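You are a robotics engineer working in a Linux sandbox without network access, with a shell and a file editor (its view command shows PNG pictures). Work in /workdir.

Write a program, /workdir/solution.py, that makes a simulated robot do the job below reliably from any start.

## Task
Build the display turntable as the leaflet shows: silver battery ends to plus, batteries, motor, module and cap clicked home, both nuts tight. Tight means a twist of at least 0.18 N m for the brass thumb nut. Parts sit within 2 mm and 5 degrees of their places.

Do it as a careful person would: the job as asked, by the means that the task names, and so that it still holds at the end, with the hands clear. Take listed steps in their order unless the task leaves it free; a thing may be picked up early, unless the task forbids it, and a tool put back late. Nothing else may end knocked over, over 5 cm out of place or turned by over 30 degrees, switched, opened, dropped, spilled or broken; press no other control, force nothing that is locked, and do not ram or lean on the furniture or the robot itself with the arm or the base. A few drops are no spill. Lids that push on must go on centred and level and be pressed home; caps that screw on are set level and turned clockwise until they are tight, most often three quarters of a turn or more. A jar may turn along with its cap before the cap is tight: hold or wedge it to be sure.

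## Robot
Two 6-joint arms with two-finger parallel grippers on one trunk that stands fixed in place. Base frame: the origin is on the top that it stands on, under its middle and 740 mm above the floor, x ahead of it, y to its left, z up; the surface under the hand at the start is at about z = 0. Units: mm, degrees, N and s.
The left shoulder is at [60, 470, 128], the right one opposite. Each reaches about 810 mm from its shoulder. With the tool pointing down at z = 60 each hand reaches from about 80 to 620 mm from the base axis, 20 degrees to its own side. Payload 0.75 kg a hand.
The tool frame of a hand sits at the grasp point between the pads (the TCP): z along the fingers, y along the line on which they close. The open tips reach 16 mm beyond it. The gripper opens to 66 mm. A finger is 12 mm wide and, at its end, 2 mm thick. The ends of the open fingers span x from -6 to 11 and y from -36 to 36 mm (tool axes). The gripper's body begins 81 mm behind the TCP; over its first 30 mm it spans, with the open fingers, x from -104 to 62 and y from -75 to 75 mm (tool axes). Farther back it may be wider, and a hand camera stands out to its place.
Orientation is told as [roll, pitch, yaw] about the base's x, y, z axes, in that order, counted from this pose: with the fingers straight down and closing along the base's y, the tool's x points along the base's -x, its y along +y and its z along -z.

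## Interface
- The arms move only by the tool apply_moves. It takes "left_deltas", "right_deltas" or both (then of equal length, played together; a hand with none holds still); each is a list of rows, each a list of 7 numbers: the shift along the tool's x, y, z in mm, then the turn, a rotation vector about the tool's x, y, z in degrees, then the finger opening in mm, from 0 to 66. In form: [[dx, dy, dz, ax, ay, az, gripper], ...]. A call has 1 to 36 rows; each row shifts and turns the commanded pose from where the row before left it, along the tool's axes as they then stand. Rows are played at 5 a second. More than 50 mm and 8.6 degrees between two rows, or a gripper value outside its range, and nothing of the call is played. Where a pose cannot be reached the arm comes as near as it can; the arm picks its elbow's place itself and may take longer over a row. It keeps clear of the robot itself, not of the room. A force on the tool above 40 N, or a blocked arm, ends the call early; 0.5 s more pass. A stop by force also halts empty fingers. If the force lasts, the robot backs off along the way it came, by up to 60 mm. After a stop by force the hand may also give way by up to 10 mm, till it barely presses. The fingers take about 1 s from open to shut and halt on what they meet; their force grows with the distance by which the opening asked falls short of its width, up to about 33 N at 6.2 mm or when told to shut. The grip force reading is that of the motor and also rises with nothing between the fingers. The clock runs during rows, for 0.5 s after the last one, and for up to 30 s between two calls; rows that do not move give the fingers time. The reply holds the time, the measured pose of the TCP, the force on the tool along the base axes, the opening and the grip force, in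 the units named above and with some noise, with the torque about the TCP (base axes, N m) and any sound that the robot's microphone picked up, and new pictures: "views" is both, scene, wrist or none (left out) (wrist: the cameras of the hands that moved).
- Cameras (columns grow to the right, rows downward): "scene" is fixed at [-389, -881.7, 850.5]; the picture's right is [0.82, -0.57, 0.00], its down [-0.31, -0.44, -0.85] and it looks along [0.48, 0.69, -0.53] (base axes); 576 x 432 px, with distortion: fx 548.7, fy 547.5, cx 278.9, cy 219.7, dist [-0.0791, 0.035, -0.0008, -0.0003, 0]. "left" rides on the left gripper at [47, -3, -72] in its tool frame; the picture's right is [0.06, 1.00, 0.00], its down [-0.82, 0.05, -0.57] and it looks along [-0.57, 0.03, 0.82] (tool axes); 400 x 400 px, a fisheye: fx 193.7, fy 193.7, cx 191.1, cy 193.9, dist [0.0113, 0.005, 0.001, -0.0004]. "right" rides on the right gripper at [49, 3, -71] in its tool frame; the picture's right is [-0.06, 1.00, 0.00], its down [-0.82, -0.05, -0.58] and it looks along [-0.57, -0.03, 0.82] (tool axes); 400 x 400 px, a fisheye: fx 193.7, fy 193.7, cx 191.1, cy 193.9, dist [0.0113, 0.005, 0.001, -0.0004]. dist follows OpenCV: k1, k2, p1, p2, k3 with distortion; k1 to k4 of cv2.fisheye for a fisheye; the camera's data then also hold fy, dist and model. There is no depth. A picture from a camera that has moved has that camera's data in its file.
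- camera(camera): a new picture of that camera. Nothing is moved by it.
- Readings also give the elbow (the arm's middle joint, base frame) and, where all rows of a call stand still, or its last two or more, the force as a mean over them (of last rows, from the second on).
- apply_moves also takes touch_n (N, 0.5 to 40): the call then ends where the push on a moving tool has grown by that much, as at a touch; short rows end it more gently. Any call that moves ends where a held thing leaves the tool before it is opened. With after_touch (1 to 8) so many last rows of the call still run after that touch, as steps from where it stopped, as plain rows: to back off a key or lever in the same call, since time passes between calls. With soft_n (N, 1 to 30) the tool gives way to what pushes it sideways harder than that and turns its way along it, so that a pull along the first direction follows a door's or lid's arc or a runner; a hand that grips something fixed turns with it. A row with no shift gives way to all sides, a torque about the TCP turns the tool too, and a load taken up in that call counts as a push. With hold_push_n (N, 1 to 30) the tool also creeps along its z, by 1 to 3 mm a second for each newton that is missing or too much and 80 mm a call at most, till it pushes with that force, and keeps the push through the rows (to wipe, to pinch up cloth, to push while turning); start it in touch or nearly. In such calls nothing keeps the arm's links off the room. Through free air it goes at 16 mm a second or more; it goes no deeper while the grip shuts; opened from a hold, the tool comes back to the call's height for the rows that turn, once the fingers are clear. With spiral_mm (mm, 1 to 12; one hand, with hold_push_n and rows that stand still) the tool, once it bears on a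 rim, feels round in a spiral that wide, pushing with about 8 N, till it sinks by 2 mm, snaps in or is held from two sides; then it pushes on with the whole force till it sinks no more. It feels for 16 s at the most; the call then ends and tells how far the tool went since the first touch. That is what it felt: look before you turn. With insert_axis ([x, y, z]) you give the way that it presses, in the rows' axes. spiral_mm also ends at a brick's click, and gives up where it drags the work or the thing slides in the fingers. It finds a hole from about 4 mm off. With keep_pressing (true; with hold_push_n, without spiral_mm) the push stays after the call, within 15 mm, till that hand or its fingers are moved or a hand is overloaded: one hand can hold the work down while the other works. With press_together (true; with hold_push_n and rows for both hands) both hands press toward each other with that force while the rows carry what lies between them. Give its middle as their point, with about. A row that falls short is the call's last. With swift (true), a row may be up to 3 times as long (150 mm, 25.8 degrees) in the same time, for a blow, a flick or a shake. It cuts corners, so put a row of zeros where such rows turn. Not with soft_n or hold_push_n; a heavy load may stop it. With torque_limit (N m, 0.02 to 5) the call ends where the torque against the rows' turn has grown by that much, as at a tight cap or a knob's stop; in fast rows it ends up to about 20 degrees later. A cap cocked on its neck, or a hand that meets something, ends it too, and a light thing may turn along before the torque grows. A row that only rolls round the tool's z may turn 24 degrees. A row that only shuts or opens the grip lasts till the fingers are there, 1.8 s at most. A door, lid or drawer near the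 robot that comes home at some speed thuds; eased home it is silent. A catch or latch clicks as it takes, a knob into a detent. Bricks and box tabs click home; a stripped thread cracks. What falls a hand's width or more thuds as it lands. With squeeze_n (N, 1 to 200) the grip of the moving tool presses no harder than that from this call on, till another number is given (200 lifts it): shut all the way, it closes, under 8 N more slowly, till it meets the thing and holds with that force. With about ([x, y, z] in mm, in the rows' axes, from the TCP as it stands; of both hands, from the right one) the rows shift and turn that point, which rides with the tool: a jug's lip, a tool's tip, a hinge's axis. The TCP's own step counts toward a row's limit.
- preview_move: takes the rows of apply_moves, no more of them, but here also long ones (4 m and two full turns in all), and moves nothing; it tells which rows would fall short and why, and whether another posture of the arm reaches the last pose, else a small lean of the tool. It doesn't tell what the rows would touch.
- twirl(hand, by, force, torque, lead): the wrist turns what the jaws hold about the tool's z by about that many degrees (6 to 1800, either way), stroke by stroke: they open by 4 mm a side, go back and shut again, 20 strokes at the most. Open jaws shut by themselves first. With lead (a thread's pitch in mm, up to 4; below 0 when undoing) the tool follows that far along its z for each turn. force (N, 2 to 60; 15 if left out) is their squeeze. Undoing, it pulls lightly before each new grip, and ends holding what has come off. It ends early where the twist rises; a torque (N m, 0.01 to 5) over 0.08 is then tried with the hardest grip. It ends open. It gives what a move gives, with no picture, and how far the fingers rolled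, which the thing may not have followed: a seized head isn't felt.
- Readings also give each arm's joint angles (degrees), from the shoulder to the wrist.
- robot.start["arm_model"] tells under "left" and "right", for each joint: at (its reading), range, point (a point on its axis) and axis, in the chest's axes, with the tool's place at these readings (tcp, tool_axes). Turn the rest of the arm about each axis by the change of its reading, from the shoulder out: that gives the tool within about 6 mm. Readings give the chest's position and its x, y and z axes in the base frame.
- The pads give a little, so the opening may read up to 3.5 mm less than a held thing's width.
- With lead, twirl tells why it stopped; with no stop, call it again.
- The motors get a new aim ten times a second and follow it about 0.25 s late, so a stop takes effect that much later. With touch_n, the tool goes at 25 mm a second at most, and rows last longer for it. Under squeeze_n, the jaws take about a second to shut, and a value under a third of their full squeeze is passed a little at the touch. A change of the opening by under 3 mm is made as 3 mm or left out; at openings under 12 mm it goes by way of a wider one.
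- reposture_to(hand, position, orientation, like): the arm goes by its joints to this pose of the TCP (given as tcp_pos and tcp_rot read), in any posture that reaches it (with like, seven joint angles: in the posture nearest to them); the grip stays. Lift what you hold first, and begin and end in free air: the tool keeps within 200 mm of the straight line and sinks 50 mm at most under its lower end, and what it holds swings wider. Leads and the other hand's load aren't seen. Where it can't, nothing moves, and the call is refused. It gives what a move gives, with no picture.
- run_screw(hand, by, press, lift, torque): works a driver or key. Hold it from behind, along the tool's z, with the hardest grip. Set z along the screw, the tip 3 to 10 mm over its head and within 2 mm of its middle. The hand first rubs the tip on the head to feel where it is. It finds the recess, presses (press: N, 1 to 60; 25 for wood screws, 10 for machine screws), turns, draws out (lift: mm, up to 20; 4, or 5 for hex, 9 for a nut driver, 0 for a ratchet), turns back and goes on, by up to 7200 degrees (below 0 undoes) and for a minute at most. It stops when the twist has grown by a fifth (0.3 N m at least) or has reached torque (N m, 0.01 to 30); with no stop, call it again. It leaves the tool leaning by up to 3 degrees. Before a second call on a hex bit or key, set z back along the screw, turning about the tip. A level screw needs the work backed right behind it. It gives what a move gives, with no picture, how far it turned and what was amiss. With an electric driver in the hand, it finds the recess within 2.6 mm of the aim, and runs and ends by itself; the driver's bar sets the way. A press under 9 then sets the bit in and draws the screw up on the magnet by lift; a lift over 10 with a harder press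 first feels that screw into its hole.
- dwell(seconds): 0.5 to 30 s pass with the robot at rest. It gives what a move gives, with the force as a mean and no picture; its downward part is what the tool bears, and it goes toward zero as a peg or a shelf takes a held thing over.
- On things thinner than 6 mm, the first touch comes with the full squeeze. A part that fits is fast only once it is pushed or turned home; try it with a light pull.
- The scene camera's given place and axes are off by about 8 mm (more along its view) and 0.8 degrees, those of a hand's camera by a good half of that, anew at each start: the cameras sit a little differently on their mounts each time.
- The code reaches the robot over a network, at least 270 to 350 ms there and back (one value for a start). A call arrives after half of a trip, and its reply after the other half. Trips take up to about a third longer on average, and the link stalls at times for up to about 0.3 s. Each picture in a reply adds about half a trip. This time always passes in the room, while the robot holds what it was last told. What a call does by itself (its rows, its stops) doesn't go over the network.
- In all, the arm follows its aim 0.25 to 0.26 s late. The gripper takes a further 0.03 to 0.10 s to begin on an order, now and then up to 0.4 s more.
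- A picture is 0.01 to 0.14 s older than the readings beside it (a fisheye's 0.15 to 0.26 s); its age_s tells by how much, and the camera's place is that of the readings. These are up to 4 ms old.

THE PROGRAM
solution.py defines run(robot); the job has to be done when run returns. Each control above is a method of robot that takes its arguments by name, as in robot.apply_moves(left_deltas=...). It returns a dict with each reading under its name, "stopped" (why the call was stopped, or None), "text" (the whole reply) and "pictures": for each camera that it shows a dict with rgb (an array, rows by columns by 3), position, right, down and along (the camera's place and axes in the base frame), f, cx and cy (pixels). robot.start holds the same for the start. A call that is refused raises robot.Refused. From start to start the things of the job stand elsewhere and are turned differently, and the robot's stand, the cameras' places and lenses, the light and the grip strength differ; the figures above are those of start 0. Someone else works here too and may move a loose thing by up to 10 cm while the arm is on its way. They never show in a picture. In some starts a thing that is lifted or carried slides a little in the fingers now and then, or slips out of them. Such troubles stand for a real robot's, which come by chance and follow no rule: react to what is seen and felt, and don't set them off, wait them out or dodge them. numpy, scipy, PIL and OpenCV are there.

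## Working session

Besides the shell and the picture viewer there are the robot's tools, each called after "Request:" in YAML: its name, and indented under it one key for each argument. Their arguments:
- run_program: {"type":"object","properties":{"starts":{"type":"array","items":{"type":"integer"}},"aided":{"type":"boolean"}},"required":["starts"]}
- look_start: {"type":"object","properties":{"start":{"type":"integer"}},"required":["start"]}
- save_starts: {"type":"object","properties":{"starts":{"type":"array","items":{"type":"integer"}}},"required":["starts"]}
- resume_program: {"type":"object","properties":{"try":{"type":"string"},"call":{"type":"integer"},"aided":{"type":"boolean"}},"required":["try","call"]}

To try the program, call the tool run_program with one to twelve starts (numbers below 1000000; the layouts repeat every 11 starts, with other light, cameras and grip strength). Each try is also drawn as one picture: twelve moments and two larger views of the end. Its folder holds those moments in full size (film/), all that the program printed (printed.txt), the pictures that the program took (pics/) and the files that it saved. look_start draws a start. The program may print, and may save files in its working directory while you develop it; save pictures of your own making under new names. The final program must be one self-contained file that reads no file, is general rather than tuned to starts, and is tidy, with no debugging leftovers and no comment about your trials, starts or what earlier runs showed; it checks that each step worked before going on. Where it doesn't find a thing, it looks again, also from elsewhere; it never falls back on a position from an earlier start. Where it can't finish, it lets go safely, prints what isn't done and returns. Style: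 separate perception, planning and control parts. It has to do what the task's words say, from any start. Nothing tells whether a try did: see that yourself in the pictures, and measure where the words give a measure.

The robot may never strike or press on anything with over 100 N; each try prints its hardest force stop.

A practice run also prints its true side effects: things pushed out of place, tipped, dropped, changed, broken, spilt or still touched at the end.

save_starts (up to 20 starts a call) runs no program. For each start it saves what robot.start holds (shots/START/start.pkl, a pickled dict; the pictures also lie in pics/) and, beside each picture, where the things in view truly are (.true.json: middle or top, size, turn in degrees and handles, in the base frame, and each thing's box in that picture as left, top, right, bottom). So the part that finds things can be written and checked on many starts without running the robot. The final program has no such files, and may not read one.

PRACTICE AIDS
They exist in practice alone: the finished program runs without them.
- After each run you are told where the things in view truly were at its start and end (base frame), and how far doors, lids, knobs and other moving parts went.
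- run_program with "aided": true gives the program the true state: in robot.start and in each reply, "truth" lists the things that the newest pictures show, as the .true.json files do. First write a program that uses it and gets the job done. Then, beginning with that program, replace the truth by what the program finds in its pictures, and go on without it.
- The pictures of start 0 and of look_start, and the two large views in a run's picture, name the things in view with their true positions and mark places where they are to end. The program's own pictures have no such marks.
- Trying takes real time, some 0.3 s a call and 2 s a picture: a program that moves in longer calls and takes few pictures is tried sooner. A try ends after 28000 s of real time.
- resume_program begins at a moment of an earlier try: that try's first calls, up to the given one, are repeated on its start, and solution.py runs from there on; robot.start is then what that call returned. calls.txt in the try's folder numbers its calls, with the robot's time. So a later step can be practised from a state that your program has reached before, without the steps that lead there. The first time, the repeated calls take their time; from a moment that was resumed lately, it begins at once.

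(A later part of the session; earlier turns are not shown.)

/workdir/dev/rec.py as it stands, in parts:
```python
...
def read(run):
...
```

```bash
cd /workdir && cp -r src src_v16 && ls runs/047_start120 && grep -an "STEP 3" -A60 runs/047_start120/out.txt | cut -c1-220 | sed -n 1,75p
```

```text
calls.txt
film
film.png
log.pkl
out.txt
pics
printed.txt
solution.py
state_0.pkl
state_1.pkl
state_10.pkl
state_11.pkl
state_12.pkl
state_13.pkl
state_14.pkl
state_15.pkl
state_2.pkl
state_3.pkl
state_4.pkl
state_5.pkl
state_6.pkl
state_7.pkl
state_8.pkl
state_9.pkl
133:STEP 3 motor call 178 sim 454.30 wall 406.66 cpu 57.27
134-  inspect left [('motor', [366.3, 137.5, 9.9], 0, np.float64(0.36)), ('ball', [229.6, 105.7, 10.0], 0, np.float64(0.59)), ('ball', [268.0, 100.8, 12.4], 0, np.float64(0.5))]
135-  strays [([281.0, 144.0, 123.0], 94, np.float64(0.3)), ([288.0, 128.0, 127.0], 98, np.float64(0.29)), ([305.0, 135.0, 128.0], 93, np.float64(0.29))]
136-TROUBLE the motor is not where it was seen
137-  inspect left [('motor', [400.8, 129.2, 10.3], 0, np.float64(0.59)), ('ball', [267.9, 103.0, 10.9], 0, np.float64(0.58)), ('ball', [438.3, 223.4, 10.0], 0, np.float64(0.5))]
138-  strays [([350.0, 36.0, 37.0], 136, np.float64(0.3)), ([334.0, 103.0, 106.0], 69, np.float64(0.27)), ([350.0, 35.0, 40.0], 172, np.float64(0.27))]
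139-TROUBLE the motor is not where it was seen
140-  inspect left [('motor', [401.2, 129.7, 8.8], 0, np.float64(0.56)), ('ball', [436.0, 223.8, 9.7], 0, np.float64(0.64))]
141-PLAN motor left 1.09 (7.0, 25) None
142-  track [ 0.12 -0.29  0.04  0.43  0.6  -0.  ] 0.59 0.59 126
143-     glide [-0.65  0.09 12.67] [-0.14 -0.3  -0.25] [ 0.7 -0.8  2.3] 0 
144-     glide [-0.05 -0.2   9.97] [-0.14 -0.3  -0.25] [ 0.4 -0.2  2.6] 0 
145-     glide [ 0.34 -0.99  7.26] [-0.14 -0.3  -0.24] [0.4 0.  2.1] 0 
146-     glide [-0.16 -0.28  4.67] [-0.14 -0.3  -0.24] [ 1.4 -1.4  2.8] 0 
147-     glide [-0.06 -0.18  4.07] [-0.13 -0.3  -0.14] [1.9 0.5 2.9] 0.40 
148-     glide [-0.27 -0.07  0.97] [-0.13 -0.3  -0.14] [ 0.9 -1.3  2.2] 0 
149-     glide [-0.35 -0.08  0.27] [-0.21 -0.37 -0.14] [ 1.  -1.4  3.7] 0 
150-  track [-0.45  0.23 -0.02  0.48 -0.25 -0.  ] 0.43 0.43 117
151-  miss [ 0.06 -0.01 -0.12] [ 1.17 -0.58  2.64]
152-  closed 24.30 [-1.2   1.45  3.4 ]
153-  inhand [ 0.22 -0.14 -0.53 -0.21 -0.22 -0.01] 0.44 0.44
154-    pic 199 held [ 3.06  0.11 27.35] tilt 1.19 w 24.30 [([278.0, -49.0, 77.0], 3)] 
155-  chassis [-0.   -0.49  0.03 -0.08 -0.05 -0.12] 0.60 446
156-     glide [-0.7   4.09 18.32] [0.68 0.31 0.07] [-4.4 12.9 -1.6] 0 
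157-     glide [-1.08  3.03 16.91] [0.54 0.29 0.16] [-1.8  6.9  0.7] 0 
158-     glide [-0.86  2.28 14.61] [0.62 0.23 0.17] [-3.1  7.9 -0.1] 0 
159-     glide [-0.46  1.79 12.01] [0.62 0.23 0.17] [-4.3  9.7  0. ] 0 
160-     glide [-0.3   0.63  8.61] [0.68 0.31 0.17] [-3.5 10.1 -0.5] 0 
161-  at [-0.3   0.63  8.61]
162-     glide [ 0.25 -0.37  8.41] [0.48 0.21 0.06] [-2.   8.   0.6] 0.59 
163-     glide [ 0.46 -1.13  7.1 ] [0.34 0.19 0.05] [-2.3  6.7  2.9] 0.09 
164-     glide [ 0.36 -1.23  7.  ] [0.34 0.19 0.05] [-2.5  5.7  3.9] 0.79 
165-     glide [ 0.36 -1.23  7.  ] [0.34 0.19 0.05] [-4.   8.3  6.1] 1.59 
166-  down 7.00 
167-     push 6.00 [-1.72  0.55  2.61] [ 0.46  0.35 -0.05] [-0.9  1.2  5.4] 
168-     push 6.00 [-1.68  0.45  2.71] [ 0.04  0.28 -0.09] [ 2.6 -5.7 10.7] 
169-     push 11.00 [-1.61  0.49  2.71] [-0.08  0.12 -0.19] [ 3.4 -8.  13.6] 
170-     push 16.00 [-1.76  0.68  1.01] [-0.13  0.04  0.01] [ 2.7 -6.3 15.6] 
171-     push 16.00 [-2.44  0.95 -2.39] [-0.01  0.2   0.01] [ 3.  -8.2 15.9] 
172-     push 16.00 [-2.5   1.02 -2.39] [-0.07  0.12  0.01] [ 2.4 -6.2 18.5] 
173-     push 21.00 [-2.55  0.93 -2.39] [-0.27  0.01 -0.1 ] [ 2.8 -7.6 24.5] 
174-     push 26.00 [-2.56  0.99 -2.49] [-0.13  0.04 -0.09] [-0.4  4.5 21.8] 
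175-     push 31.00 [-2.66  1.09 -2.59] [-0.13  0.04  0.01] [ 3.3 -7.1 33.9] 
176-     push 33.00 [-2.62  1.07 -2.59] [-0.19 -0.05  0.01] [ 5.3 -9.6 35.1] 
177-     push 33.00 [-2.62  1.07 -2.59] [-0.19 -0.05  0.01] [ 2.6 -3.5 33.5] 
178-  chassis [ 0.16 -0.11 -0.02  0.    0.03  0.04] 0.64 983
179-  seated [ 0.23 -1.18  3.81  4.25 -9.14 -0.  ] 0.66 1.00 196
180-     glide [-1.6   1.01 21.96] [ 0.39  0.18 -0.11] [-4.6  8.7 -0.5] 0 
181-     glide [-1.23  0.67 18.57] [ 0.57  0.26 -0.11] [-4.3  9.2 -0.4] 0 
182-     glide [-0.59 -0.7  16.65] [ 0.3   0.14 -0.11] [-3.8  5.2  0.8] 0 
183-     glide [ 0.35 -1.8  16.43] [-0.07 -0.02 -0.11] [0.  0.1 2.5] 0.78 
184-     glide [-0.09 -0.2   9.35] [ 0.2   0.1  -0.11] [ 2.2 -5.8  2.1] 0 
185-     glide [-0.18 -0.32  8.45] [ 0.11  0.06 -0.11] [ 1.5 -3.6  2. ] 0.10 
186-     glide [ 0.03 -0.44  6.94] [ 0.02  0.02 -0.1 ] [ 1.1 -2.9  2.9] 0 
187-     glide [-0.97 -1.4   6.53] [-0.2   0.03 -0.22] [ 1.7 -5.1  7.2] 0.59 
188-     push 6.00 [-0.97 -1.4   6.53] [-0.2   0.03 -0.22] [ 4.  -7.2  9.4] 
189-     push 11.00 [-1.76 -0.33  6.44] [ 0.02  0.02 -0.3 ] [-1.   2.1 11.9] 
190-     push 16.00 [-2.08 -0.01  6.25] [ 0.11  0.06 -0.1 ] [ 0.4 -0.5 17.3] 
191-     push 21.00 [-2.59  1.93  5.46] [ 0.21  0.1  -0.1 ] [-1.4  6.2 19.8] 
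192-     push 26.00 [-2.89  2.13  5.36] [ 0.21  0.1  -0.1 ] [ 3.4 -7.9 29.8] 
193-     push 31.00 [-2.98  2.24  5.25] [-0.11  0.07 -0.11] [ 1.7 -5.9 35. ] 
```

```bash
cd /workdir && grep -an "STEP 15" -A30 runs/047_start119/out.txt | cut -c1-220; cat src/20_kit.py | sed -n 1,194p
```

```text
725:STEP 15 cap call 953 sim 1995.50 wall 1472.11 cpu 79.57
726-  inspect right [('cap', [462.5, -264.2, 11.6], 0, np.float64(0.66))]
727-  hole 131.33 [128.   133.3  135.17]
728-  hole 79.67 [74.67 79.3  84.33]
729-PLAN cap right 5.00 (0.0, 22) (array([199., -30.,   0.]), 0.0)
730-  track [-0.21  0.27  0.05  0.35 -0.04 -0.  ] 0.57 0.57 79
731-     glide [ 0.26 -0.32 14.2 ] [ 0.05  0.11 -0.17] [0.5 0.1 2.5] 0 
732-     glide [-0.04 -0.13 11.59] [ 0.05  0.11 -0.18] [0.4 0.5 2.4] 0 
733-     glide [-0.11 -0.64  9.48] [ 0.05  0.1  -0.18] [0.8 0.5 2. ] 0 
734-     glide [ 0.01 -0.54  6.97] [ 0.05  0.1  -0.19] [ 0.6 -0.4  2.4] 0 
735-     glide [ 0.81 -0.22  4.56] [ 0.04  0.1  -0.19] [ 0.5 -0.2  1.4] 0 
736-     glide [ 0.35 -0.23  1.25] [ 0.09  0.01 -0.2 ] [ 0.2 -0.2  3.2] 0 
737-     glide [-0.06 -0.35  0.14] [ 0.04  0.1  -0.2 ] [0.2 0.2 2.7] 0 
738-  track [-0.34  0.16 -0.06 -0.03 -0.27 -0.  ] 0.58 0.58 79
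739-  miss [-0.14  0.63 -0.1 ] [-0.52  0.11  2.39]
740-  closed 21.10 [-1.21 -0.72  4.36]
741-  inhand [-0.15 -0.19  0.08 -1.03  1.8   0.01] 0.57 0.60
742-    pic 971 held [ 1.18  0.09 19.74] tilt 1.01 w 21.10 [([181.0, -34.0, 42.0], 2)] 
743-     glide [ 0.29 -1.8  16.33] [-0.28  0.12 -0.05] [-0.6 -1.9  2.2] 0 
744-     glide [ 0.48 -1.51 13.32] [-0.38  0.15 -0.15] [ 0.4 -2.5  2.1] 0 
745-     glide [-0.14 -1.16 10.5 ] [-0.47  0.18 -0.16] [ 0.  -4.3  1. ] 0 
746-     glide [0.05 0.08 8.  ] [-0.38  0.15 -0.16] [-0.7 -3.1  0.8] 0 
747-     glide [0.36 1.29 7.3 ] [-0.09  0.06 -0.16] [0.4 0.5 1.7] 0.31 
748-     glide [0.47 1.43 5.7 ] [ 0.    0.03 -0.17] [0.8 0.7 2.5] 0 
749-     glide [0.2  0.93 3.59] [ 0.    0.03 -0.17] [0.6 2.  2. ] 0 
750-     glide [0.31 0.11 1.07] [-0. -0. -0.] [0.4 0.7 2.3] 0 
751-     glide [ 0.12  0.02 -0.63] [-0.   -0.   -0.01] [0.3 0.4 5.8] 0 
752-     glide [ 0.13  0.15 -0.73] [ 0.09 -0.03 -0.01] [-0.7 -0.3  5.6] 0.70 
753-  inspect left [('cap', [198.4, -28.3, -1.6], 0, np.float64(0.78))]
754-  hole 249.67 [251.33 253.33 253.83]
755-  hole 193.33 [192.77 194.63 198.5 ]
# =====================================================================================
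# The kit: its parts, their places as the leaflet shows them, and the workplace
# =====================================================================================

BOARD_TOP = 10.0
BOARD_SIZE = np.array([300.0, 800.0])
DECK = 19.0
POST_TOP = 68.0
STUD_TOP = 83.0
STUDS = [(-58.0, 78.0), (58.0, -78.0)]
HOLDERS = [(18.0, 61.1), (-20.0, 61.1)]
SOCKET = (54.0, 19.8)
MOTOR_RING = (-36.2, -10.0)
SHAFTS = {"white": (-28.45, -40.05, 39.0), "yellow": (-1.0, -54.55, 44.0),
          "blue": (18.0, -30.0, 49.0), "red": (0.0, 0.0, 54.0)}
PIN_LENGTH = 16.0


def chassis_shape():
    paint = DECK + 0.15
    solids = [box((150.3, 190.4), 13, 18.2, edges="tsbo"),
              box((22.6, 36.3), paint, paint, SOCKET, "t"),
              box((18.6, 32.3), paint, paint, SOCKET, "t"),
              rod(8.9, paint, paint, (SOCKET[0], SOCKET[1] - 8.1), "t"),
              rod(32, DECK, DECK + 8.3, MOTOR_RING, "")]
    for x, y in HOLDERS:
        solids += [box((8.7, 8.7), paint, paint, (x, 26.6), "t"),
                   box((12.8, 52), DECK, 22.6, (x, y), "")]
        solids += [box((14.6, 3), DECK, 35, (x, y + end), "tso") for end in (27.8, -27.8)]
        solids += [box((21, 6.3), DECK, 30.2, (x, y + end), "") for end in (18, -18)]
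    for x, y, top in SHAFTS.values():
        solids += [rod(8.8, DECK, top, (x, y)), rod(4, top, top + PIN_LENGTH, (x, y), "")]
    for x, y in itertools.product((58, -58), (78, -78)):
        solids.append(rod(11.75, DECK, POST_TOP, (x, y), "ts"))
    solids += [rod(6, POST_TOP, STUD_TOP, at, "") for at in STUDS]
    return Shape(solids, spacing=2.5, swell=0.001)


CHASSIS = chassis_shape()

PLATE_TOP = POST_TOP + 4
SEATS = 51.3 * circle(12)[[3, 7, 11], :2]
PLATE_HOLES = [(78.0, 58.0), (-78.0, -58.0)]


def plate_shape():
    solids = [box((190, 150), 0, 3, edges="tbo", clear=True), rod(40, 3, 14.5, edges="tb"),
              rod(16, 14.5, 14.5, edges="t")]
    solids += [rod(19.6, 3, 6, at, "t") for at in SEATS] + [rod(14, 6, 6, at, "t") for at in SEATS]
    return Shape(solids, spacing=2.5)


def ring(radius, height):
    return radius * circle(8) + height * Z


@dataclass(frozen=True, eq=False)
class Kind:
    """A kind of part. Its frame stands at the middle of its underside."""
    name: str
    shape: Shape
    spots: dict           # points of it by their paint; it is searched for by the first paint
    patch: float          # radius of the patch of that paint
    width: float          # between the jaws
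    tips: float           # height of the fingertips when it is gripped
    guide: float          # height over its seat at which it meets what it goes on
    overhang: float = 0   # how much higher than that the shaft stands which it goes over
    standoff: float = 0   # height over its seat at which it is let go, since the thread or the fingers bear
    length: float = 0     # along x, if it is long and so has only four sides to be gripped by
    symmetry: int = 24    # in so many turns it fits its seat
    waist: float = 0      # height of the middle of its body, if that looks the same upside down
    crown: tuple = None   # where it is pressed, if it has to click home
    marks: Shape = None   # what shows more sharply between the jaws than its outline
    post: Shape = None    # what it goes on, in its seat's frame, if that has to be sighted by itself

    @property
    def paint(self):
        return next(iter(self.spots))

    @property
    def patch_middle(self):
        return np.mean(self.spots[self.paint], 0)

    @property
    def clicks(self):
        return self.crown is not None

    @property
    def is_round(self):
        return self.symmetry > 1

    @property
    def grip_turns(self):
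        return 4 if self.length else 24

    @property
    def radius(self):
        return np.linalg.norm(self.shape.skin[:, :2], axis=1).max()

    @property
    def is_large(self):
        return self.radius > 50

    @property
    def viewing_distance(self):
        return 120 if self.is_large else 70

    @property
    def height(self):
        return self.shape.skin[:, 2].max()

    def tolerates(self, error):
        """Whether it counts as seated if pictures show it off its seat by that six-vector."""
        limits = {"ball": (5, 5, 5, 180), "nut": (3.5, 1.5, 10, 15)}
        across, below, above, angle = limits.get(self.name, (2.5, 3, 3, 6))
        turned = tilt_of(nudge(error)) if self.is_round else length(error[3:])
        return abs(error[:2]).max() < across and -below < error[2] < above and turned < angle

    def tipped(self, tilt, yaw):
        """Its pose on the ground with its middle over the origin, its side at that yaw tipped toward x."""
        frame = pitch(tilt) @ spin(-yaw) @ shift(0, 0, -self.height / 2)
        return moved(frame, -carry(frame, self.shape.skin)[:, 2].min() * Z)

    def face(self, closing):
        """The normal of the faces on which jaws bear that close along about that direction of its frame."""
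        return unit(closing * (abs(closing) == abs(closing).max() if self.length else X + Y))

    def span(self, grip):
        """Its width between the jaws of a hand at that pose in its frame."""
        return self.length if self.length and abs(grip[0, 1]) > 0.7 else self.width


def gear(paint, diameter, name):
    bore = rod(4.2, 14, 14, edges="t")
    shape = Shape([rod(diameter, 0, 3.8, edges="tbo"), rod(13, 3.8, 14, edges="t"), bore], grain=1.0)
    return Kind(name, shape, {paint: ring(16, 3.8)}, 24, 13, 5.5, PIN_LENGTH,
                marks=Shape([rod(13, 3.8, 14, edges=""), bore], spacing=0.6))


RED_SHAFT = [rod(13.6, 3.6, 31), rod(11, 31, 48.7, edges=""), rod(5, 48.7, 58, edges="ts")]
SQUARE_SHAFT = Shape([box((8.8, 8.8), 31, 48.7, edges="ts"), RED_SHAFT[-1]])
STUD = Shape([rod(11.75, POST_TOP - PLATE_TOP, POST_TOP - PLATE_TOP, edges="t"),
              rod(6, 0, STUD_TOP - PLATE_TOP, edges="ts")], spacing=0.6)
SQUARE_HOLE = Shape([rod(34.3, 5, 16.5, edges=""), box((10.1, 10.1), 16.5, 16.5, edges="t")], spacing=0.6)

BATTERY = Kind(
    "battery", LaidShape(Shape([rod(14, -24.3, 8.8), rod(14, 8.8, 24.4, edges="ts")]), 7),
    {"green": [(-18, 0, 7), (-8, 0, 7), (2, 0, 7)], "pale": [(15, 0, 7), (19, 0, 7)]},
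    10, 14, 3.6, 8, length=49.5, symmetry=1, crown=(0, 0, 14))
MODULE = Kind(
    "module", Shape([box((31.7, 17.7), 0, 14.6), rod(9.9, 14.6, 17.5, (8, 0), "t")]),
    {"teal": [(x, y, 12) for x in (-10, -3) for y in (-4, 4)], "pale": [(8, 0, 17.5)]},
    13, 18, 4.5, 7, length=32, symmetry=1, waist=7.3, crown=(-7, 0, 14.6))
MOTOR = Kind(
    "motor", Shape([rod(24.6, 0, 18), rod(14.2, 18, 25, edges="t")]),
    {"yellow": ring(3, 22.5), "steel": ring(10.5, 18)}, 7, 25, 12, 9, crown=(0, 0, 25))
MOTOR_BODY = replace(MOTOR, spots={"pale": ring(10.5, 9)}, patch=12)  # all that may show of a fallen motor
WHITE = gear("pale", 47.8, "white gear")
YELLOW = gear("yellow", 47.5, "yellow gear")
BLUE = gear("blue", 49.35, "blue gear")
RED = Kind(
    "red gear", Shape([rod(56.6, 0, 3.6, edges="tbo"), *RED_SHAFT], grain=0.5),
    {"red": ring(19, 3.6)}, 28, 14, 15, PIN_LENGTH, marks=Shape(RED_SHAFT, spacing=0.6))
PLATE = Kind(
    "top plate", plate_shape(), {"black": ring(14, 14.5)}, 20, 40, 4.5, 15,
    overhang=29, symmetry=1)
NUT = Kind(
    "nut", Shape([rod(25.5, 4.2, 13), rod(14, 0, 4.2, edges="sb"),
                  rod(6.6, 13, 13, edges="t"), rod(6.6, 0, 0, edges="b")]),
    {"yellow": ring(10, 13)}, 13, 26, 4.0, STUD_TOP - PLATE_TOP, standoff=6.0, waist=8.6, post=STUD)
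BALL = Kind(
    "ball", Shape([Solid("ball", 0, 0, 1.75, 12.25, (10.5, 10.5), "")]),
    {"pale": ring(2, 7)}, 5.5, 14, 3.8, 4, standoff=4.2)
PLATTER = Kind(
    "platter", Shape([rod(139.7, 0, 5, edges="tbo"), rod(131.8, 5, 5, edges="t"),
                      rod(119.6, 5, 5, edges="t"), rod(34.3, 5, 16.5, edges="t"),
                      SQUARE_HOLE.solids[1]], spacing=2.0),
    {"black": ring(42, 5), "pale": ring(63, 5)}, 60, 34, 6.5, 18, overhang=9, symmetry=4)
CAP = Kind("cap", Shape([rod(21, 0, 13.5)]), {"pale": ring(5, 13.5)}, 11, 22, 4.0, 10,
           crown=(0, 0, 13.5))

PLATE_SEAT = shift(0, 0, PLATE_TOP - 3) @ spin(-90)
LEAFLET = [
    *((BATTERY, shift(x, y, 23.2) @ spin(-90)) for x, y in HOLDERS),
    (MODULE, shift(*SOCKET, DECK) @ spin(-90)),
    (MOTOR, shift(*MOTOR_RING, DECK)),
    *((kind, shift(x, y, top + 1))
      for kind, (x, y, top) in zip((WHITE, YELLOW, BLUE, RED), SHAFTS.values())),
    (PLATE, PLATE_SEAT),
    *((NUT, shift(x, y, PLATE_TOP)) for x, y in STUDS),
    *((BALL, PLATE_SEAT @ shift(x, y, 3)) for x, y in SEATS),
    (PLATTER, shift(0, 0, PLATE_TOP + 14)),
    (CAP, shift(0, 0, PLATE_TOP + 30.5)),
]
```

```bash
cd /workdir && sed -n 193,270p runs/047_start120/out.txt | cut -c1-200; grep -a -E "seated|snap|TROUBLE|STEP" runs/047_start120/out.txt | cut -c1-150
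```

```text
     push 31.00 [-2.98  2.24  5.25] [-0.11  0.07 -0.11] [ 1.7 -5.9 35. ] 
     push 33.00 [-3.3   4.32  5.18] [ 0.52  0.13 -0.19] [ 0.1  0.5 33.1] 
     push 33.00 [-3.25  4.98  4.87] [ 0.38 -0.04 -0.18] [  3.5 -10.1  37.8] 
  chassis [-0.18  0.1  -0.05 -0.02 -0.05  0.08] 0.64 1122
  seated [-4.67 -0.48  2.52  0.    6.74  0.04] 0.38 1.00 199
     glide [-1.11 -1.07 23.54] [-0.02  0.11 -0.1 ] [-0.2 -4.3  2.6] 0 
     glide [-1.33 -0.13 19.75] [ 0.07  0.15 -0.1 ] [ 1.3 -3.8  2.3] 0 
     glide [-0.23  0.38 17.25] [ 0.07  0.15 -0.1 ] [ 1.7 -4.9  3.3] 0 
     glide [-0.04  0.38 15.35] [ 0.07  0.15 -0.1 ] [ 0.9 -4.   2.3] 0 
     glide [-0.13  0.37 12.45] [-0.02  0.11 -0.1 ] [ 1.3 -3.6  2.5] 0 
     glide [0.16 0.31 9.25] [ 0.07  0.15 -0.09] [-1.3  3.1  1.2] 0 
     glide [ 0.28 -0.24  7.84] [-0.11  0.07 -0.09] [ 1.  -1.6  2.1] 0 
     glide [ 0.18 -0.23  5.44] [-0.11  0.07 -0.09] [ 0.8 -2.7  6.2] 0 
     glide [0.19 0.72 2.25] [ 0.02  0.02 -0.08] [ 2.5 -2.8  1.8] 0 
     glide [0.2  0.4  1.44] [-0.07 -0.02 -0.08] [ 1.6 -2.   2.6] 0.19 
     glide [0.61 0.07 0.64] [-0.16 -0.06 -0.07] [ 0.9 -0.9  3.4] 0.39 
     glide [ 1.28 -0.13  0.13] [-0.17 -0.28 -0.15] [ 3.  -3.1  7.4] 0.88 
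     push 6.00 [0.38 1.05 1.15] [0.11 0.06 0.02] [-4.5  9.4  5.8] 
     push 11.00 [0.26 1.01 1.15] [-0.02  0.11  0.01] [ 2.3 -4.3 12.4] 
     push 16.00 [0.27 0.99 1.04] [-0.11  0.07  0.01] [-0.1  1.7 15.1] 
     push 21.00 [0.27 1.78 0.96] [ 0.2   0.1  -0.08] [-2.3  4.2 17.3] 
     push 26.00 [0.58 1.45 0.45] [ 0.11  0.06 -0.08] [ 1.6 -5.8 27. ] 
     push 31.00 [ 0.59  1.99 -0.44] [ 0.24  0.01 -0.06] [-2.4  7.8 26.3] 
     push 33.00 [ 0.69  1.89 -0.74] [ 0.24  0.01 -0.06] [ 3.8 -9.4 32.5] 
     push 33.00 [ 0.8   1.77 -0.75] [ 0.15 -0.03 -0.06] [ 3.7 -7.8 36.4] 
  chassis [-0.02  0.06  0.17  0.02  0.04 -0.05] 0.64 1116
  seated [ -0.5   -0.43   2.45   3.28 -10.23   0.01] 0.56 1.00 197
STEP 4 white gear call 274 sim 645.60 wall 608.53 cpu 80.99
  inspect right [('red gear', [353.2, -400.7, 11.2], 0, np.float64(0.69)), ('white gear', [261.9, -383.2, 11.1], 0, np.float64(0.75))]
PLAN white gear right 0.00 (0.0, 13) None
  track [ 0.09 -0.15 -0.14 -0.13 -0.41 -0.  ] 0.72 0.72 129
     glide [ 0.89  0.47 12.23] [-0.04  0.01  0.07] [0.5 1.4 3.1] 0 
     glide [-0.1   0.23 10.13] [-0.05  0.01  0.06] [0.1 0.5 3.7] 0 
     glide [0.22 0.2  8.73] [-0.06  0.01  0.05] [-0.1 -0.2  3.6] 0 
     glide [-0.39  0.09  6.26] [-0.04  0.14  0.04] [ 0.6 -0.1  2.2] 0 
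     glide [-0.24  0.13  3.54] [0.01 0.05 0.12] [ 1.6 -0.4  2.3] 0 
     glide [-0.23 -0.04  0.36] [-0.07  0.12  0.1 ] [ 1.5 -0.2  2.6] 0 
  track [ 0.09  0.08 -0.64  0.4  -0.51 -0.  ] 0.61 0.61 100
  miss [-0.55 -0.13  0.8 ] [1.72 0.38 2.25]
  closed 12.20 [2.66 0.56 5.22]
  inhand [ 0.02 -0.06 -0.06  0.    0.   -0.  ] 0.79 0.79
    pic 299 held [ 0.85  0.2  22.1 ] tilt 1.18 w 12.20 [([287.0, -79.0, 96.0], 1)] 
  chassis [ 0.09  0.02  0.08 -0.03  0.01 -0.03] 0.65 263
     glide [ 0.62 -1.53 28.78] [-0.26  0.19 -0.22] [-0.5 -1.8  1. ] 0 
     glide [ 0.5   0.01 27.16] [-0.09  0.1  -0.24] [-0.2 -1.1  1.8] 0 
     glide [ 0.74  0.64 26.14] [-0.01  0.05 -0.25] [0.8 1.4 2.8] 0 
     glide [ 0.78  0.56 23.43] [ 0.08 -0.   -0.27] [0.8 1.1 3. ] 0 
     glide [ 0.7   0.35 20.73] [ 0.08 -0.01 -0.28] [1.2 1.7 3.1] 0 
     glide [ 0.62  0.14 17.73] [ 0.08 -0.01 -0.2 ] [1.1 0.3 3.4] 0 
  at [ 0.62  0.14 17.73]
     glide [ 0.41 -0.2  15.84] [-0.01  0.03 -0.21] [0.1 1.  2.4] 0 
     glide [ 0.72  0.09 13.94] [-0.01  0.03 -0.21] [0.2 1.6 4.2] 0 
     glide [ 0.36  0.22 12.83] [ 0.07 -0.02 -0.22] [0.6 1.1 2.6] 0 
     glide [ 0.37  0.01 10.62] [ 0.07 -0.03 -0.24] [1.4 2.2 2.4] 0 
     glide [0.36 0.03 6.65] [-0.11  0.06 -0.25] [ 0.  -0.9  1.3] 0 
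     glide [ 0.19 -0.04  5.44] [-0.02  0.01 -0.16] [0.4 1.7 2. ] 0 
     glide [0.11 0.05 3.34] [-0.03  0.01 -0.17] [0.6 0.3 2.3] 0 
     glide [ 0.47 -0.25  2.51] [ 0.01 -0.13 -0.18] [1.6 1.4 6.2] 0 
     glide [ 0.48 -0.25  2.01] [ 0.01 -0.13 -0.19] [ 1.1 -0.1  7.4] 0.30 
  down 2.01 
  chassis [ 0.2   0.08  0.15 -0.04 -0.    0.03] 0.64 971
  seated [ 0.18  0.28  2.91  2.92 -0.04  0.  ] 0.78 1.00 258
STEP 5 yellow gear call 320 sim 724.00 wall 665.74 cpu 82.92
  inspect right [('yellow gear', [178.4, -132.8, 9.8], 0, np.float64(0.78))]
PLAN yellow gear right 0.00 (0.0, 13) None
  track [-0.02 -0.24  0.05  0.32 -0.11 -0.  ] 0.73 0.73 129
     glide [ 0.03 -2.39 12.59] [-0.53  0.18 -0.17] [ 0.  -2.2  2. ] 0 
     glide [-0.02 -1.46  8.32] [-0.74  0.2  -0.28] [ 0.  -3.3  1.4] 0 
     glide [ 0.11 -0.99  5.83] [-0.84  0.22 -0.29] [-0.7 -4.5  1. ] 0 
     glide [ 0.26 -0.3   3.13] [-0.84  0.21 -0.31] [-1.  -4.5  1.5] 0 
     glide [0.72 1.12 1.8 ] [-0.64  0.16 -0.22] [-0.7 -3.1  2.7] 0 
     glide [1.23 2.47 0.94] [-0.28 -0.02 -0.24] [ 0.7 -0.6  1.9] 0 
     glide [1.15 2.29 0.22] [-0.18 -0.05 -0.24] [1.1 2.3 3.4] 0 
  track [-0.1  -0.16  0.13  0.44 -0.23  0.  ] 0.60 0.60 104
  miss [ 2.56  0.63 -0.1 ] [0.45 1.71 2.4 ]
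     glide [ 1.13  1.   13.68] [ 0.04 -0.12 -0.01] [0.8 0.5 3.2] 0 
     glide [ 0.85  0.19 11.48] [ 0.04 -0.12  0.07] [1.3 0.9 3.4] 0 
     glide [0.55 1.14 8.37] [ 0.01 -0.24  0.05] [1.1 1.5 2.2] 0 
STEP 0 battery call 44 sim 168.10 wall 170.79 cpu 31.70
     push 11.00 [-0.41  0.56 -0.92] [-0.03  0.02  0.01] [ 3.3 -6.4  8.7] snap
  seated [-0.76 -0.04 -0.24  0.    0.89 -0.55] 0.63 1.00 193
STEP 1 battery call 84 sim 268.70 wall 244.00 cpu 44.86
     push 11.00 [ 0.03  0.49 -0.89] [-0.46 -0.12 -0.27] [ 3.4 -6.5 10. ] snap
  seated [-0.71 -0.15  0.09  0.    1.25 -0.59] 0.56 1.00 202
STEP 2 module call 123 sim 354.90 wall 316.27 cpu 54.36
     push 16.00 [ 0.01  0.36 -1.95] [ 0.32 -0.03 -0.09] [ 3.4 -6.2 13.1] snap
  seated [-0.46 -0.66 -1.03 -2.35  0.4  -0.61] 0.62 1.00 286
STEP 3 motor call 178 sim 454.30 wall 406.66 cpu 57.27
TROUBLE the motor is not where it was seen
TROUBLE the motor is not where it was seen
  seated [ 0.23 -1.18  3.81  4.25 -9.14 -0.  ] 0.66 1.00 196
  seated [-4.67 -0.48  2.52  0.    6.74  0.04] 0.38 1.00 199
  seated [ -0.5   -0.43   2.45   3.28 -10.23   0.01] 0.56 1.00 197
STEP 4 white gear call 274 sim 645.60 wall 608.53 cpu 80.99
  seated [ 0.18  0.28  2.91  2.92 -0.04  0.  ] 0.78 1.00 258
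STEP 5 yellow gear call 320 sim 724.00 wall 665.74 cpu 82.92
  seated [-0.2   0.17  0.58  1.62  0.79 -0.  ] 0.72 1.00 254
STEP 6 blue gear call 395 sim 841.80 wall 765.38 cpu 85.09
  seated [ 0.04 -0.21 -0.58 -0.8  -0.34 -0.  ] 0.61 1.00 223
STEP 7 red gear call 444 sim 917.90 wall 827.62 cpu 86.95
  seated [-0.26 -0.01 -1.21  0.4  -0.69  0.  ] 0.58 1.00 352
STEP 8 top plate call 485 sim 991.30 wall 877.65 cpu 88.83
  seated [ 0.4   0.28 -0.34  0.35 -0.33  0.12] 0.68 1.00 717
STEP 9 nut call 542 sim 1104.80 wall 955.51 cpu 95.91
  seated [ 0.4   0.51  5.76  1.68 -0.19 -0.  ] 0.71 1.00 196
  seated [ 0.21  0.47  5.42  1.04  0.11 -0.  ] 0.71 1.00 195
  seated [ 0.25  0.14 -1.09  0.63 -0.57 -0.  ] 0.72 1.00 196
STEP 10 nut call 656 sim 1358.20 wall 1155.74 cpu 98.81
  seated [-0.01  0.15  6.51  2.14  0.6  -0.  ] 0.71 1.00 194
  seated [-0.14  0.95  6.7   1.67 -0.79  0.  ] 0.71 1.00 194
  seated [ 0.07  1.33  0.45  2.35 -0.52  0.  ] 0.71 1.00 194
STEP 11 ball call 785 sim 1636.80 wall 1372.98 cpu 101.12
  seated [ 1.65  0.41 -2.31 -0.    0.    0.  ] 0.45 1.11 64
STEP 12 ball call 820 sim 1710.00 wall 1409.58 cpu 103.28
  seated [-0.4   0.37  3.83 -0.   -0.    0.  ] 0.59 0.85 64
STEP 13 ball call 852 sim 1771.60 wall 1441.26 cpu 105.97
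  seated [ 1.62  0.58  4.82 -0.    0.   -0.  ] 0.55 0.90 64
STEP 14 platter call 897 sim 1861.40 wall 1481.20 cpu 108.07
  seated [-0.36  0.42  0.68  0.32 -0.13 -0.11] 0.75 1.00 679
STEP 15 cap call 944 sim 1951.60 wall 1524.35 cpu 109.77
     push 16.00 [-0.44 -1.27  0.05] [-0.29  0.11 -0.  ] [ 1.   2.1 12.8] snap
  seated [-0.97  0.88  0.63  2.07  0.43  0.  ] 0.71 1.00 158
```

```bash
cd /workdir && tail -32 runs/047_start119/out.txt | cut -c1-200; sed -n 1,257p src/50_control.py
```

```text
     glide [-0.7   0.86 10.1 ] [ 0.35  0.21 -0.03] [-1.7  3.7  1.9] 0 
     glide [-0.03 -0.06  7.81] [ 0.16  0.16 -0.07] [-1.1  2.4  1.6] 0 
     glide [-0.28 -0.23  4.4 ] [0.25 0.2  0.01] [-2.   4.2  1.8] 0 
     glide [ 0.01 -0.94  3.  ] [ 0.15  0.18 -0.01] [-1.1  2.4  3. ] 0 
     glide [ 0.27 -1.18  1.52] [-0.05  0.13  0.05] [ 1.  -2.8  3.2] 0 
     glide [-0.38 -0.29 -0.37] [-0.05  0.14  0.01] [ 1.  -2.1  1.9] 0 
  track [-0.34 -0.11  0.    0.18  0.01 -0.  ] 0.63 0.63 79
  miss [-0.1   0.11 -0.69] [ 0.51 -1.98  2.42]
  closed 20.30 [-1.09  4.27  2.81]
  inhand [-0.03  0.36  0.37  1.85  0.5   0.01] 0.64 0.64
    pic 1003 held [ 1.2   0.02 18.38] tilt 0.28 w 20.30 [([360.0, 105.0, 142.0], 2)] ERR left cap| 1.78 0.27 -1.80 -1.06 1.46
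  chassis [-0.09 -0.35  0.09  0.03  0.02  0.  ] 0.76 250
     glide [-1.15 -0.65 22.75] [ 0.08  0.14 -0.24] [ 2.3 -3.   2.4] 0 
     glide [-0.59  0.09 20.46] [ 0.07  0.14 -0.08] [ 1.6 -3.   3.2] 0 
     glide [-0.2   0.04 18.95] [-0.13  0.06 -0.13] [ 2.2 -1.5  1.7] 0 
     glide [-0.61  0.17 16.67] [-0.    0.07 -0.15] [-2.2  2.3  0.7] 0 
     glide [-0.35  0.2  14.95] [ 0.07  0.15 -0.17] [-1.3  0.6  1.2] 0 
     glide [ 0.65 -0.61 13.45] [ 0.    0.08 -0.19] [0.3 1.  3.4] 0 
     glide [-0.31 -0.    9.65] [ 0.06  0.15 -0.15] [ 2.4 -1.4  2.6] 0 
  at [-0.31 -0.    9.65]
     glide [ 0.19 -0.11  8.66] [-0.01  0.08 -0.17] [0.8 0.5 2.2] 0 
     glide [ 0.3  -0.24  7.67] [-0.08  0.01 -0.2 ] [ 0.9 -0.8  3.8] 0 
     glide [ 0.42 -0.68  6.78] [-0.15 -0.06 -0.22] [ 1.4 -1.5  4.8] 0 
     glide [ 0.96 -1.06  5.61] [-0.36 -0.28 -0.17] [ 3.2 -1.9  7.8] 0 
     glide [ 1.27 -1.28  5.22] [-0.43 -0.36 -0.18] [ 1.3 -2.3 10.6] 0.41 
  down 5.22 
     push 6.00 [-0.24  0.52  4.98] [ 0.12  0.09 -0.12] [-4.4  4.3  5.6] 
     push 11.00 [-0.14  0.39  3.49] [ 0.05  0.02 -0.15] [ 3.6 -3.9 11.8] 
     push 11.00 [-0.81  1.42  0.78] [ 0.11  0.11 -0.19] [ 1.7 -2.   8.6] snap
  chassis [ 0.17 -0.14  0.03 -0.01  0.01 -0.  ] 0.73 630
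  seated [-0.49 -0.78  1.78 -5.71  4.76 -0.  ] 0.76 1.00 154
END 1025 1547.31 cpu 82.56 MB 225
# =====================================================================================
# Control
# =====================================================================================

class Arm:
    """One arm with its hand. Poses are true ones, as far as the calibration knows them.

    The joints are springs with friction: each stays put while the motor's aim is within a dead
    band. A turn of the aim also shakes the wrist a little, so the last of a way is made of shifts.
    """

    STIFFNESS = np.array([90.0, 250.0, 220.0, 45.0, 86.0, 20.0]) * RAD  # N m per degree
    BORNE = 5.5  # N: an upward force that is more than the joints' friction

    def __init__(self, robot, side):
        self.robot, self.side = robot, side
        self.chain = Chain(robot.start, side)
        self.heard = ""
        self._take(robot.start)
        self._forget_aim()
        self.load = self.held = None  # the kind of part in the hand, and its pose there
        self.opening = float(np.clip(self.width, 0, 66))
        mount = inverse(self.chain.forward(self.joints)) @ camera_pose(robot.start["pictures"][side])
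        self.calibration = Calibration(self.chain, mount)

    # ---- state

    @property
    def hand(self):
        return self.calibration.hand(self.joints)

    def _take(self, reply):
        side = self.side
        rotation = Rotation.from_euler("xyz", reply[side + "_tcp_rot"], degrees=True).as_matrix()
        coarse = np.array(reply[side + "_joint angles"], float)[JOINTS]
        tool = self.chain.base @ pose(rotation @ POINTING_DOWN, reply[side + "_tcp_pos"])
        self.joints = self.chain.refine(tool, coarse)
        self.width = reply[side + "_gripper_width"]
        self.force = np.array(reply.get(side + "_mean force") or reply[side + "_force"], float)
        self.torque = np.array(reply[side + "_torque"], float)
        self.heard += str(reply.get("heard") or "")
        self.reply = reply

    def _forget_aim(self):
        """After a stop the motors' aim is only known to be about where the arm is."""
        self.aim, self.knows_aim = self.chain.holding(self.joints), False

    def miss(self, goal, point):
        """The way from a point of the tool to where it would be at that pose."""
        return carry(goal, point) - carry(self.hand, point)

    @property
    def span(self):
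        """The load's width between the jaws."""
        return self.load.span(inverse(self.held))

    def has_lost_load(self):
        return self.load is not None and self.width < 0.5 * self.span

    def check_hold(self):
        if self.has_lost_load():
            raise Trouble(f"the {self.load.name} has slipped out")

    def picture(self):
        return Picture(self.reply["pictures"][self.side], self.joints, self.width, self.calibration)

    def solve(self, frame, seed=None):
        """The readings at which the hand truly is at that pose, or None if out of reach."""
        joints = self.chain.inverse(frame, None if seed is None else seed + self.calibration.zeros)
        if joints is None:
            return None
        joints = joints - self.calibration.zeros
        low, high = self.chain.limits.T
        return joints if ((joints > low + 3) & (joints < high - 3)).all() else None

    def jacobian(self, point):
        return self.chain.jacobian(self.joints + self.calibration.zeros, point)[0]

    # ---- calls to the robot

    def play(self, aims, opening=None, still=1, look=False):
        """Sends the motors' aim through these joint angles; returns a picture if asked to."""
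        self.opening = self.opening if opening is None else float(np.clip(opening, 0, 66))
        steps, here, frame = [], self.aim, self.chain.forward(self.aim)
        for aim in aims:
            whole = gap(frame, self.chain.forward(aim))
            count = int(max(length(whole[:3]) / 44, length(whole[3:]) / 7.8, abs(aim - here).max() / 7.8)) + 1
            for joints in np.linspace(here, aim, count + 1)[1:]:
                step = gap(frame, self.chain.forward(joints))
                steps.append(np.r_[step[:3].round(1), step[3:].round(2)])  # as the robot rounds them
                frame = frame @ nudge(steps[-1])
            here = aim
        self._send(steps + [np.zeros(6)] * still, self.chain.refine(frame, here), look)
        return self.picture() if look else None

    def roll(self, angle, rate=23.0, still=1, **options):
        """Turns the last joint alone, by at most `rate` degrees a row; clockwise is positive."""
        count = int(abs(angle) / rate) + 1
        stride = round(angle / count, 2)
        aim = self.chain.refine(self.chain.forward(self.aim) @ spin(count * stride),
                                self.aim + count * stride * self.chain.clockwise)
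        self._send([np.r_[0, 0, 0, stride * Z]] * count + [np.zeros(6)] * still, aim, **options)

    def _send(self, steps, aim, look=False, **options):
        rows = [[*map(float, step), self.opening] for step in steps]
        for first in range(0, len(rows), 36):
            views = "wrist" if look and first + 36 >= len(rows) else "none"
            self._take(self.robot.apply_moves(
                **{self.side + "_deltas": rows[first:first + 36]}, views=views, **options))
            if self.reply["stopped"] or "short" in self.reply["text"]:
                self._forget_aim()
                raise Stopped(f"the {self.side} arm stopped: {self.reply['stopped'] or 'out of reach'}")
        self.aim = aim

    def reposture(self, joints):
        """Goes to these joint angles in a way that leaves the motors' aim exactly known."""
        tool = inverse(self.chain.base) @ self.chain.forward(joints)
        angles = Rotation.from_matrix(tool[:3, :3] @ POINTING_DOWN).as_euler("xyz", degrees=True)
        self._take(self.robot.reposture_to(
            hand=self.side, position=tool[:3, 3].tolist(), orientation=angles.tolist(),
            like=np.insert(joints, 2, 0.0).tolist()))
        self.aim, self.knows_aim = np.array(joints), True

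    def meets_own_body(self, frame):
        """Asks the robot whether a pose close to the arm's pedestal is barred."""
        inward = (self.chain.shoulder - frame[:3, 3]) * (X + Y)
        joints = self.solve(moved(frame, 4 * unit(inward))) if length(inward) < 235 else None
        if joints is None:
            return False
        row = [*map(float, gap(self.chain.forward(self.aim), self.chain.forward(joints))), 66.0]
        return "no clear posture" in self.robot.preview_move(**{self.side + "_deltas": [row]})["text"]

    def set_opening(self, opening):
        self.play([], opening, still=2)

    def look(self):
        return self.play([], still=2, look=True)

    # ---- free moves

    def route(self, stops, stride=28.0):
        """Joint angles along a smooth way round the shoulder through these poses, or None."""
        way = [self.joints]
        for stop in stops:
            start, end = way[-1], self.solve(stop)
            if end is None:
                return None
            ends = [self.calibration.hand(q)[:3, 3] - self.chain.shoulder for q in (start, end)]
            polar = np.array([(length(v[:2]), heading(v) * RAD, v[2]) for v in ends])
            count = int(max(length(ends[1] - ends[0]) / stride, abs(end - start)[3:].max() / 6.5)) + 1
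            for even in np.arange(1, count + 1) / count:
                share = even - 0.6 * np.sin(2 * np.pi * even) / (2 * np.pi) * (count > 3)
                radius, bearing, height = polar[0] + share * (polar[1] - polar[0])
                blend = start + share * (end - start)
                position = self.chain.shoulder + (radius * np.cos(bearing), radius * np.sin(bearing), height)
                joints = self.solve(pose(self.calibration.hand(blend)[:3, :3], position), blend)
                way.append(blend if joints is None else joints)
        return way[1:]

    def follow(self, way, opening=None, look=False):
        return self.play([self.chain.holding(joints) for joints in way], opening, 3 if look else 1, look)

    def go(self, goal, opening=None, look=False, stride=28.0):
        way = self.route([goal], stride)
        if way is None:
            raise Trouble(f"the {self.side} arm cannot reach {goal[:3, 3].round()}")
        return self.follow(way, opening, look)

    def rise(self, height, look=False, way=Z):
        """Lifts the hand in a straight line, as far as the arm reaches."""
        start, zeros, joints, aims = self.hand, self.calibration.zeros, self.joints, []
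        for up in np.linspace(0, height, int(height / 8) + 2)[1:]:
            higher = moved(start, up * way)
            if self.chain.stretch(higher) > 0.993:
                break
            joints = self.chain.refine(higher, joints + zeros) - zeros
            aims.append(self.chain.holding(joints, joints - self.joints))
        return self.play(aims, still=3 if look else 1, look=look)

    # ---- fine moves

    def align(self, goal, point, onward=-Z):
        """Turns all joints so that the hand, and above all a point of it, comes to a pose close by.

        They are left ready to go on that way.
        """
        twist = turn_of(goal[:3, :3] @ self.hand[:3, :3].T)
        motion = np.linalg.solve(self.jacobian(point), np.r_[self.miss(goal, point), twist])
        ready = np.linalg.solve(self.jacobian(point), np.r_[10 * onward, 0, 0, 0]) * (0, 1, 1, 0, 0, 0)
        self.play([self.chain.holding(self.joints + motion, way) for way in (motion, motion, ready)])

    def glide(self, step, point):
        """Moves a point of the tool by a small step, without a turn of the aim.

        The waist's aim is taken across its dead band for that, or else to the middle of it.
        The straighter the arm is, the less of a step along it is made at once.
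        """
        swing, command = self.jacobian(point)[:3, 0], self.chain.forward(self.aim)
        lead = (command - self.chain.forward(self.joints))[:3, 3] @ unit(swing)
        aside, radial = step @ unit(swing), np.cross(unit(swing), Z)
        most = 12 * (1 - self.chain.stretch(command))
        step = step + radial * (np.clip(step @ radial, -most, most) - step @ radial)
        if abs(aside) < 0.25:
            slack = -lead - aside
        else:
            slack = np.sign(aside) * max(self.chain.WAIST_FRICTION * length(swing) - np.sign(aside) * lead, 0)
        self.play([self.chain.refine(moved(command, step + slack * unit(swing)), self.aim)])

    def descend(self, goal, point, height, steering=0.55, stride=2.5, way=Z):
        """Lets a point of the tool sink to some height over its place, unless something bears it.

        `steering` is the share of its error beside that way up that each step makes good.
        Returns the height that it is at.
        """
        miss, lag = self.miss(goal, point), 0.0
        while -miss[2] > height + 0.6 and "snap" not in self.heard:
            down = np.clip(-miss[2] - height, 1.2, stride)
            self.glide(steering * (miss - miss[2] * way) - down * way, point)
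            before, miss = miss, self.miss(goal, point)
            shortfall = 0.4 * down - (miss - before)[2]
            lag = max(lag + shortfall, 0)
            log("     glide", -miss, turn_of(self.hand[:3, :3] @ goal[:3, :3].T), self.force, lag, self.heard)
            if lag > 3.4 or (shortfall > 0 and self.force[2] > self.BORNE):
                break
        return -miss[2]

    def approach(self, goal, point, start, end, way=Z):
        """Lines the hand up at one height over a pose, and comes down to another."""
        self.heard = ""
        self.align(moved(goal, start * way), point)
        return self.descend(goal, point, end, way=way)

    def relax(self, opening=None):
        self.play([self.chain.holding(self.joints)], opening, still=1 if opening is None else 2)

    def bear_down(self, goal, point, force):
        """Has a point of the tool push straight down and give way sideways, turned as at that pose."""
        jacobian = self.jacobian(point)
        upright = np.linalg.solve(jacobian, np.r_[0, 0, 0, turn_of(goal[:3, :3] @ self.hand[:3, :3].T)])
        lead = jacobian[2] * -force / (1000 * RAD * self.STIFFNESS)
        sinking = np.linalg.solve(jacobian, np.r_[-Z, 0, 0, 0])
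        self.play([self.chain.holding(self.joints + upright, sinking) + lead])

    def push(self, goal, point, limit, lowest=-4.5):
        """Pushes down ever harder, till something clicks or it holds against that force.

        Returns the height of a point of the tool over its place; it is taken no lower than `lowest`.
        """
        force, stalled, height = 6.0, 0, -self.miss(goal, point)[2]
        while stalled < 2 and height > lowest and "snap" not in self.heard:
            self.bear_down(goal, point, force)
            before, height = height, -self.miss(goal, point)[2]
            log("     push", force, -self.miss(goal, point), turn_of(self.hand[:3, :3] @ goal[:3, :3].T), self.force, self.heard)
            if before - height < 1.0:
                stalled += force >= limit
                force = min(force + 5, limit)
        return height
```

```bash
cd /workdir/dev && cat > t260.py <<'EOF'
import glob,re,sys
import numpy as np
rows=[]
for d in sorted(glob.glob('../runs/04[3-7]_start*')+glob.glob('../runs/039_start*')):
    try: L=open(d+'/out.txt',errors='ignore').read()
    except: continue
    for blk in re.split(r'(?m)^STEP ',L)[1:]:
        head=blk.split('\n')[0]; kind=head.split()[1]
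        if kind not in('battery','module','motor','cap'): continue
        ev=[]
        for l in blk.split('\n'):
            if l.startswith('  down'): ev.append('D'+l.split()[1]+('s' if 'snap' in l else ''))
            elif l.startswith('     push'):
                v=re.findall(r'\[([^\]]*)\]',l)[0].split()
                e=f"p{float(l.split()[1]):.0f}({float(v[0]):.1f},{float(v[1]):.1f},{float(v[2]):.1f})"+('s' if 'snap' in l else '')
                if ev and ev[-1][0]=='p': ev[-1]=e
                else: ev.append(e)
            elif l.startswith('  seated'):
                v=np.array(re.findall(r'\[([^\]]*)\]',l)[0].split(),float); ev.append(f"S[z{v[2]:.1f} t{np.hypot(v[3],v[4]):.0f} xy{np.hypot(v[0],v[1]):.1f}]")
            elif l.startswith('TROUBLE') and ev: ev.append('T')
        rows.append((d[8:],kind,ev))
from collections import Counter
c=Counter()
for d,k,ev in rows:
    snap=any(e.endswith('s') for e in ev); first=len([e for e in ev if e[0]=='D'])==1 and len([e for e in ev if e[0]=='S'])==1
    c[k,snap,first]+=1
    if ev and (not snap or len([e for e in ev if e[0]=='S'])>1): print(d,k,' '.join(ev)[:400])
print(sorted(c.items()))
for k in('battery','module','motor','cap'):
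    S=np.array([[float(x) for x in re.findall(r'-?[\d.]+',ev[-1])] for d,kk,ev in rows if kk==k and ev and ev[-1][0]=='S' and any(e.endswith('s') for e in ev)])
    print(k,len(S),np.percentile(S,[0,5,50,95,100],axis=0).T.round(1).tolist())
EOF
python3 t260.py; grep -n "" ../runs/047_start120/calls.txt | sed -n '199,232p' | cut -c1-110; ls ../runs/047_start120/pics | awk -F_ '$1>195 && $1<280' | grep png | tr '\n' ' '
```

```text
039_start49 module D5.69 p33(-0.8,0.3,-1.1) S[z1.8 t4 xy0.8] p33(-2.0,-0.5,1.4) S[z-0.1 t3 xy0.3]
043_start89 motor D3.15 p33(0.5,0.3,-2.3) S[z1.2 t5 xy1.7] S[z-0.5 t6 xy1.8]
047_start117 module D5.54 p33(2.9,-3.1,3.4) D5.12 p26(-0.2,0.1,3.6) S[z-1.7 t1 xy0.6]
047_start118 motor D8.96 p33(-3.7,1.6,-3.5) S[z1.2 t4 xy4.5] p33(-0.1,-0.5,4.4) S[z0.8 t4 xy3.9] p33(0.4,-0.4,4.2) S[z2.1 t5 xy4.6] p33(1.3,-0.1,4.1) T D4.28 p16(0.2,-0.2,-1.1)s S[z0.8 t4 xy1.9]
047_start120 motor D7.00 p33(-2.6,1.1,-2.6) S[z3.8 t10 xy1.2] p33(-3.2,5.0,4.9) S[z2.5 t7 xy4.7] p33(0.8,1.8,-0.8) S[z2.5 t11 xy0.7]
[(('battery', False, False), 1), (('battery', True, True), 117), (('cap', False, False), 2), (('cap', True, True), 54), (('module', False, False), 2), (('module', True, False), 7), (('module', True, True), 50), (('motor', False, False), 4), (('motor', True, False), 1), (('motor', True, True), 54)]
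battery 117 [[-1.5, -1.1, -0.1, 1.5, 1.9], [0.0, 0.0, 1.0, 2.0, 3.0], [0.4, 0.5, 0.7, 0.8, 1.0]]
module 57 [[-2.0, -1.6, -0.7, 0.0, 0.6], [0.0, 0.0, 1.0, 3.2, 7.0], [0.1, 0.3, 0.6, 1.0, 2.5]]
motor 55 [[-2.1, -1.8, -0.6, 0.6, 1.0], [0.0, 1.0, 3.0, 4.0, 5.0], [0.1, 0.4, 1.1, 1.9, 2.0]]
cap 54 [[-1.0, -0.6, 0.3, 1.4, 2.4], [0.0, 0.0, 1.5, 6.3, 9.0], [0.1, 0.2, 0.8, 1.7, 2.1]]
199:199 526.1 s apply_moves
200:200 528.0 s apply_moves
201:201 529.3 s apply_moves
202:202 530.5 s apply_moves
203:203 531.8 s apply_moves
204:204 533.1 s apply_moves
205:205 534.4 s apply_moves
206:206 535.6 s apply_moves
207:207 536.9 s apply_moves
208:208 538.1 s apply_moves
209:209 539.4 s apply_moves
210:210 540.6 s apply_moves
211:211 541.9 s apply_moves
212:212 543.2 s apply_moves
213:213 544.4 s apply_moves
214:214 545.6 s apply_moves
215:215 546.8 s apply_moves
216:216 548.0 s apply_moves
217:217 549.3 s apply_moves
218:218 550.5 s apply_moves
219:219 551.8 s apply_moves
220:220 553.1 s apply_moves
221:221 554.6 s apply_moves
222:222 556.2 s apply_moves
223:223 558.1 s apply_moves
224:224 560.0 s apply_moves
225:225 565.8 s apply_moves
226:226 569.6 s apply_moves
227:227 571.2 s apply_moves
228:228 572.5 s apply_moves
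229:229 573.9 s apply_moves
230:230 575.1 s apply_moves
231:231 576.3 s apply_moves
232:232 577.5 s apply_moves
213_left.png 214_left.png 216_left.png 217_left.png 218_left.png 219_left.png 221_left.png 222_left.png 223_left.png 234_left.png 236_left.png 237_left.png 238_left.png 264_left.png 265_left.png 
```

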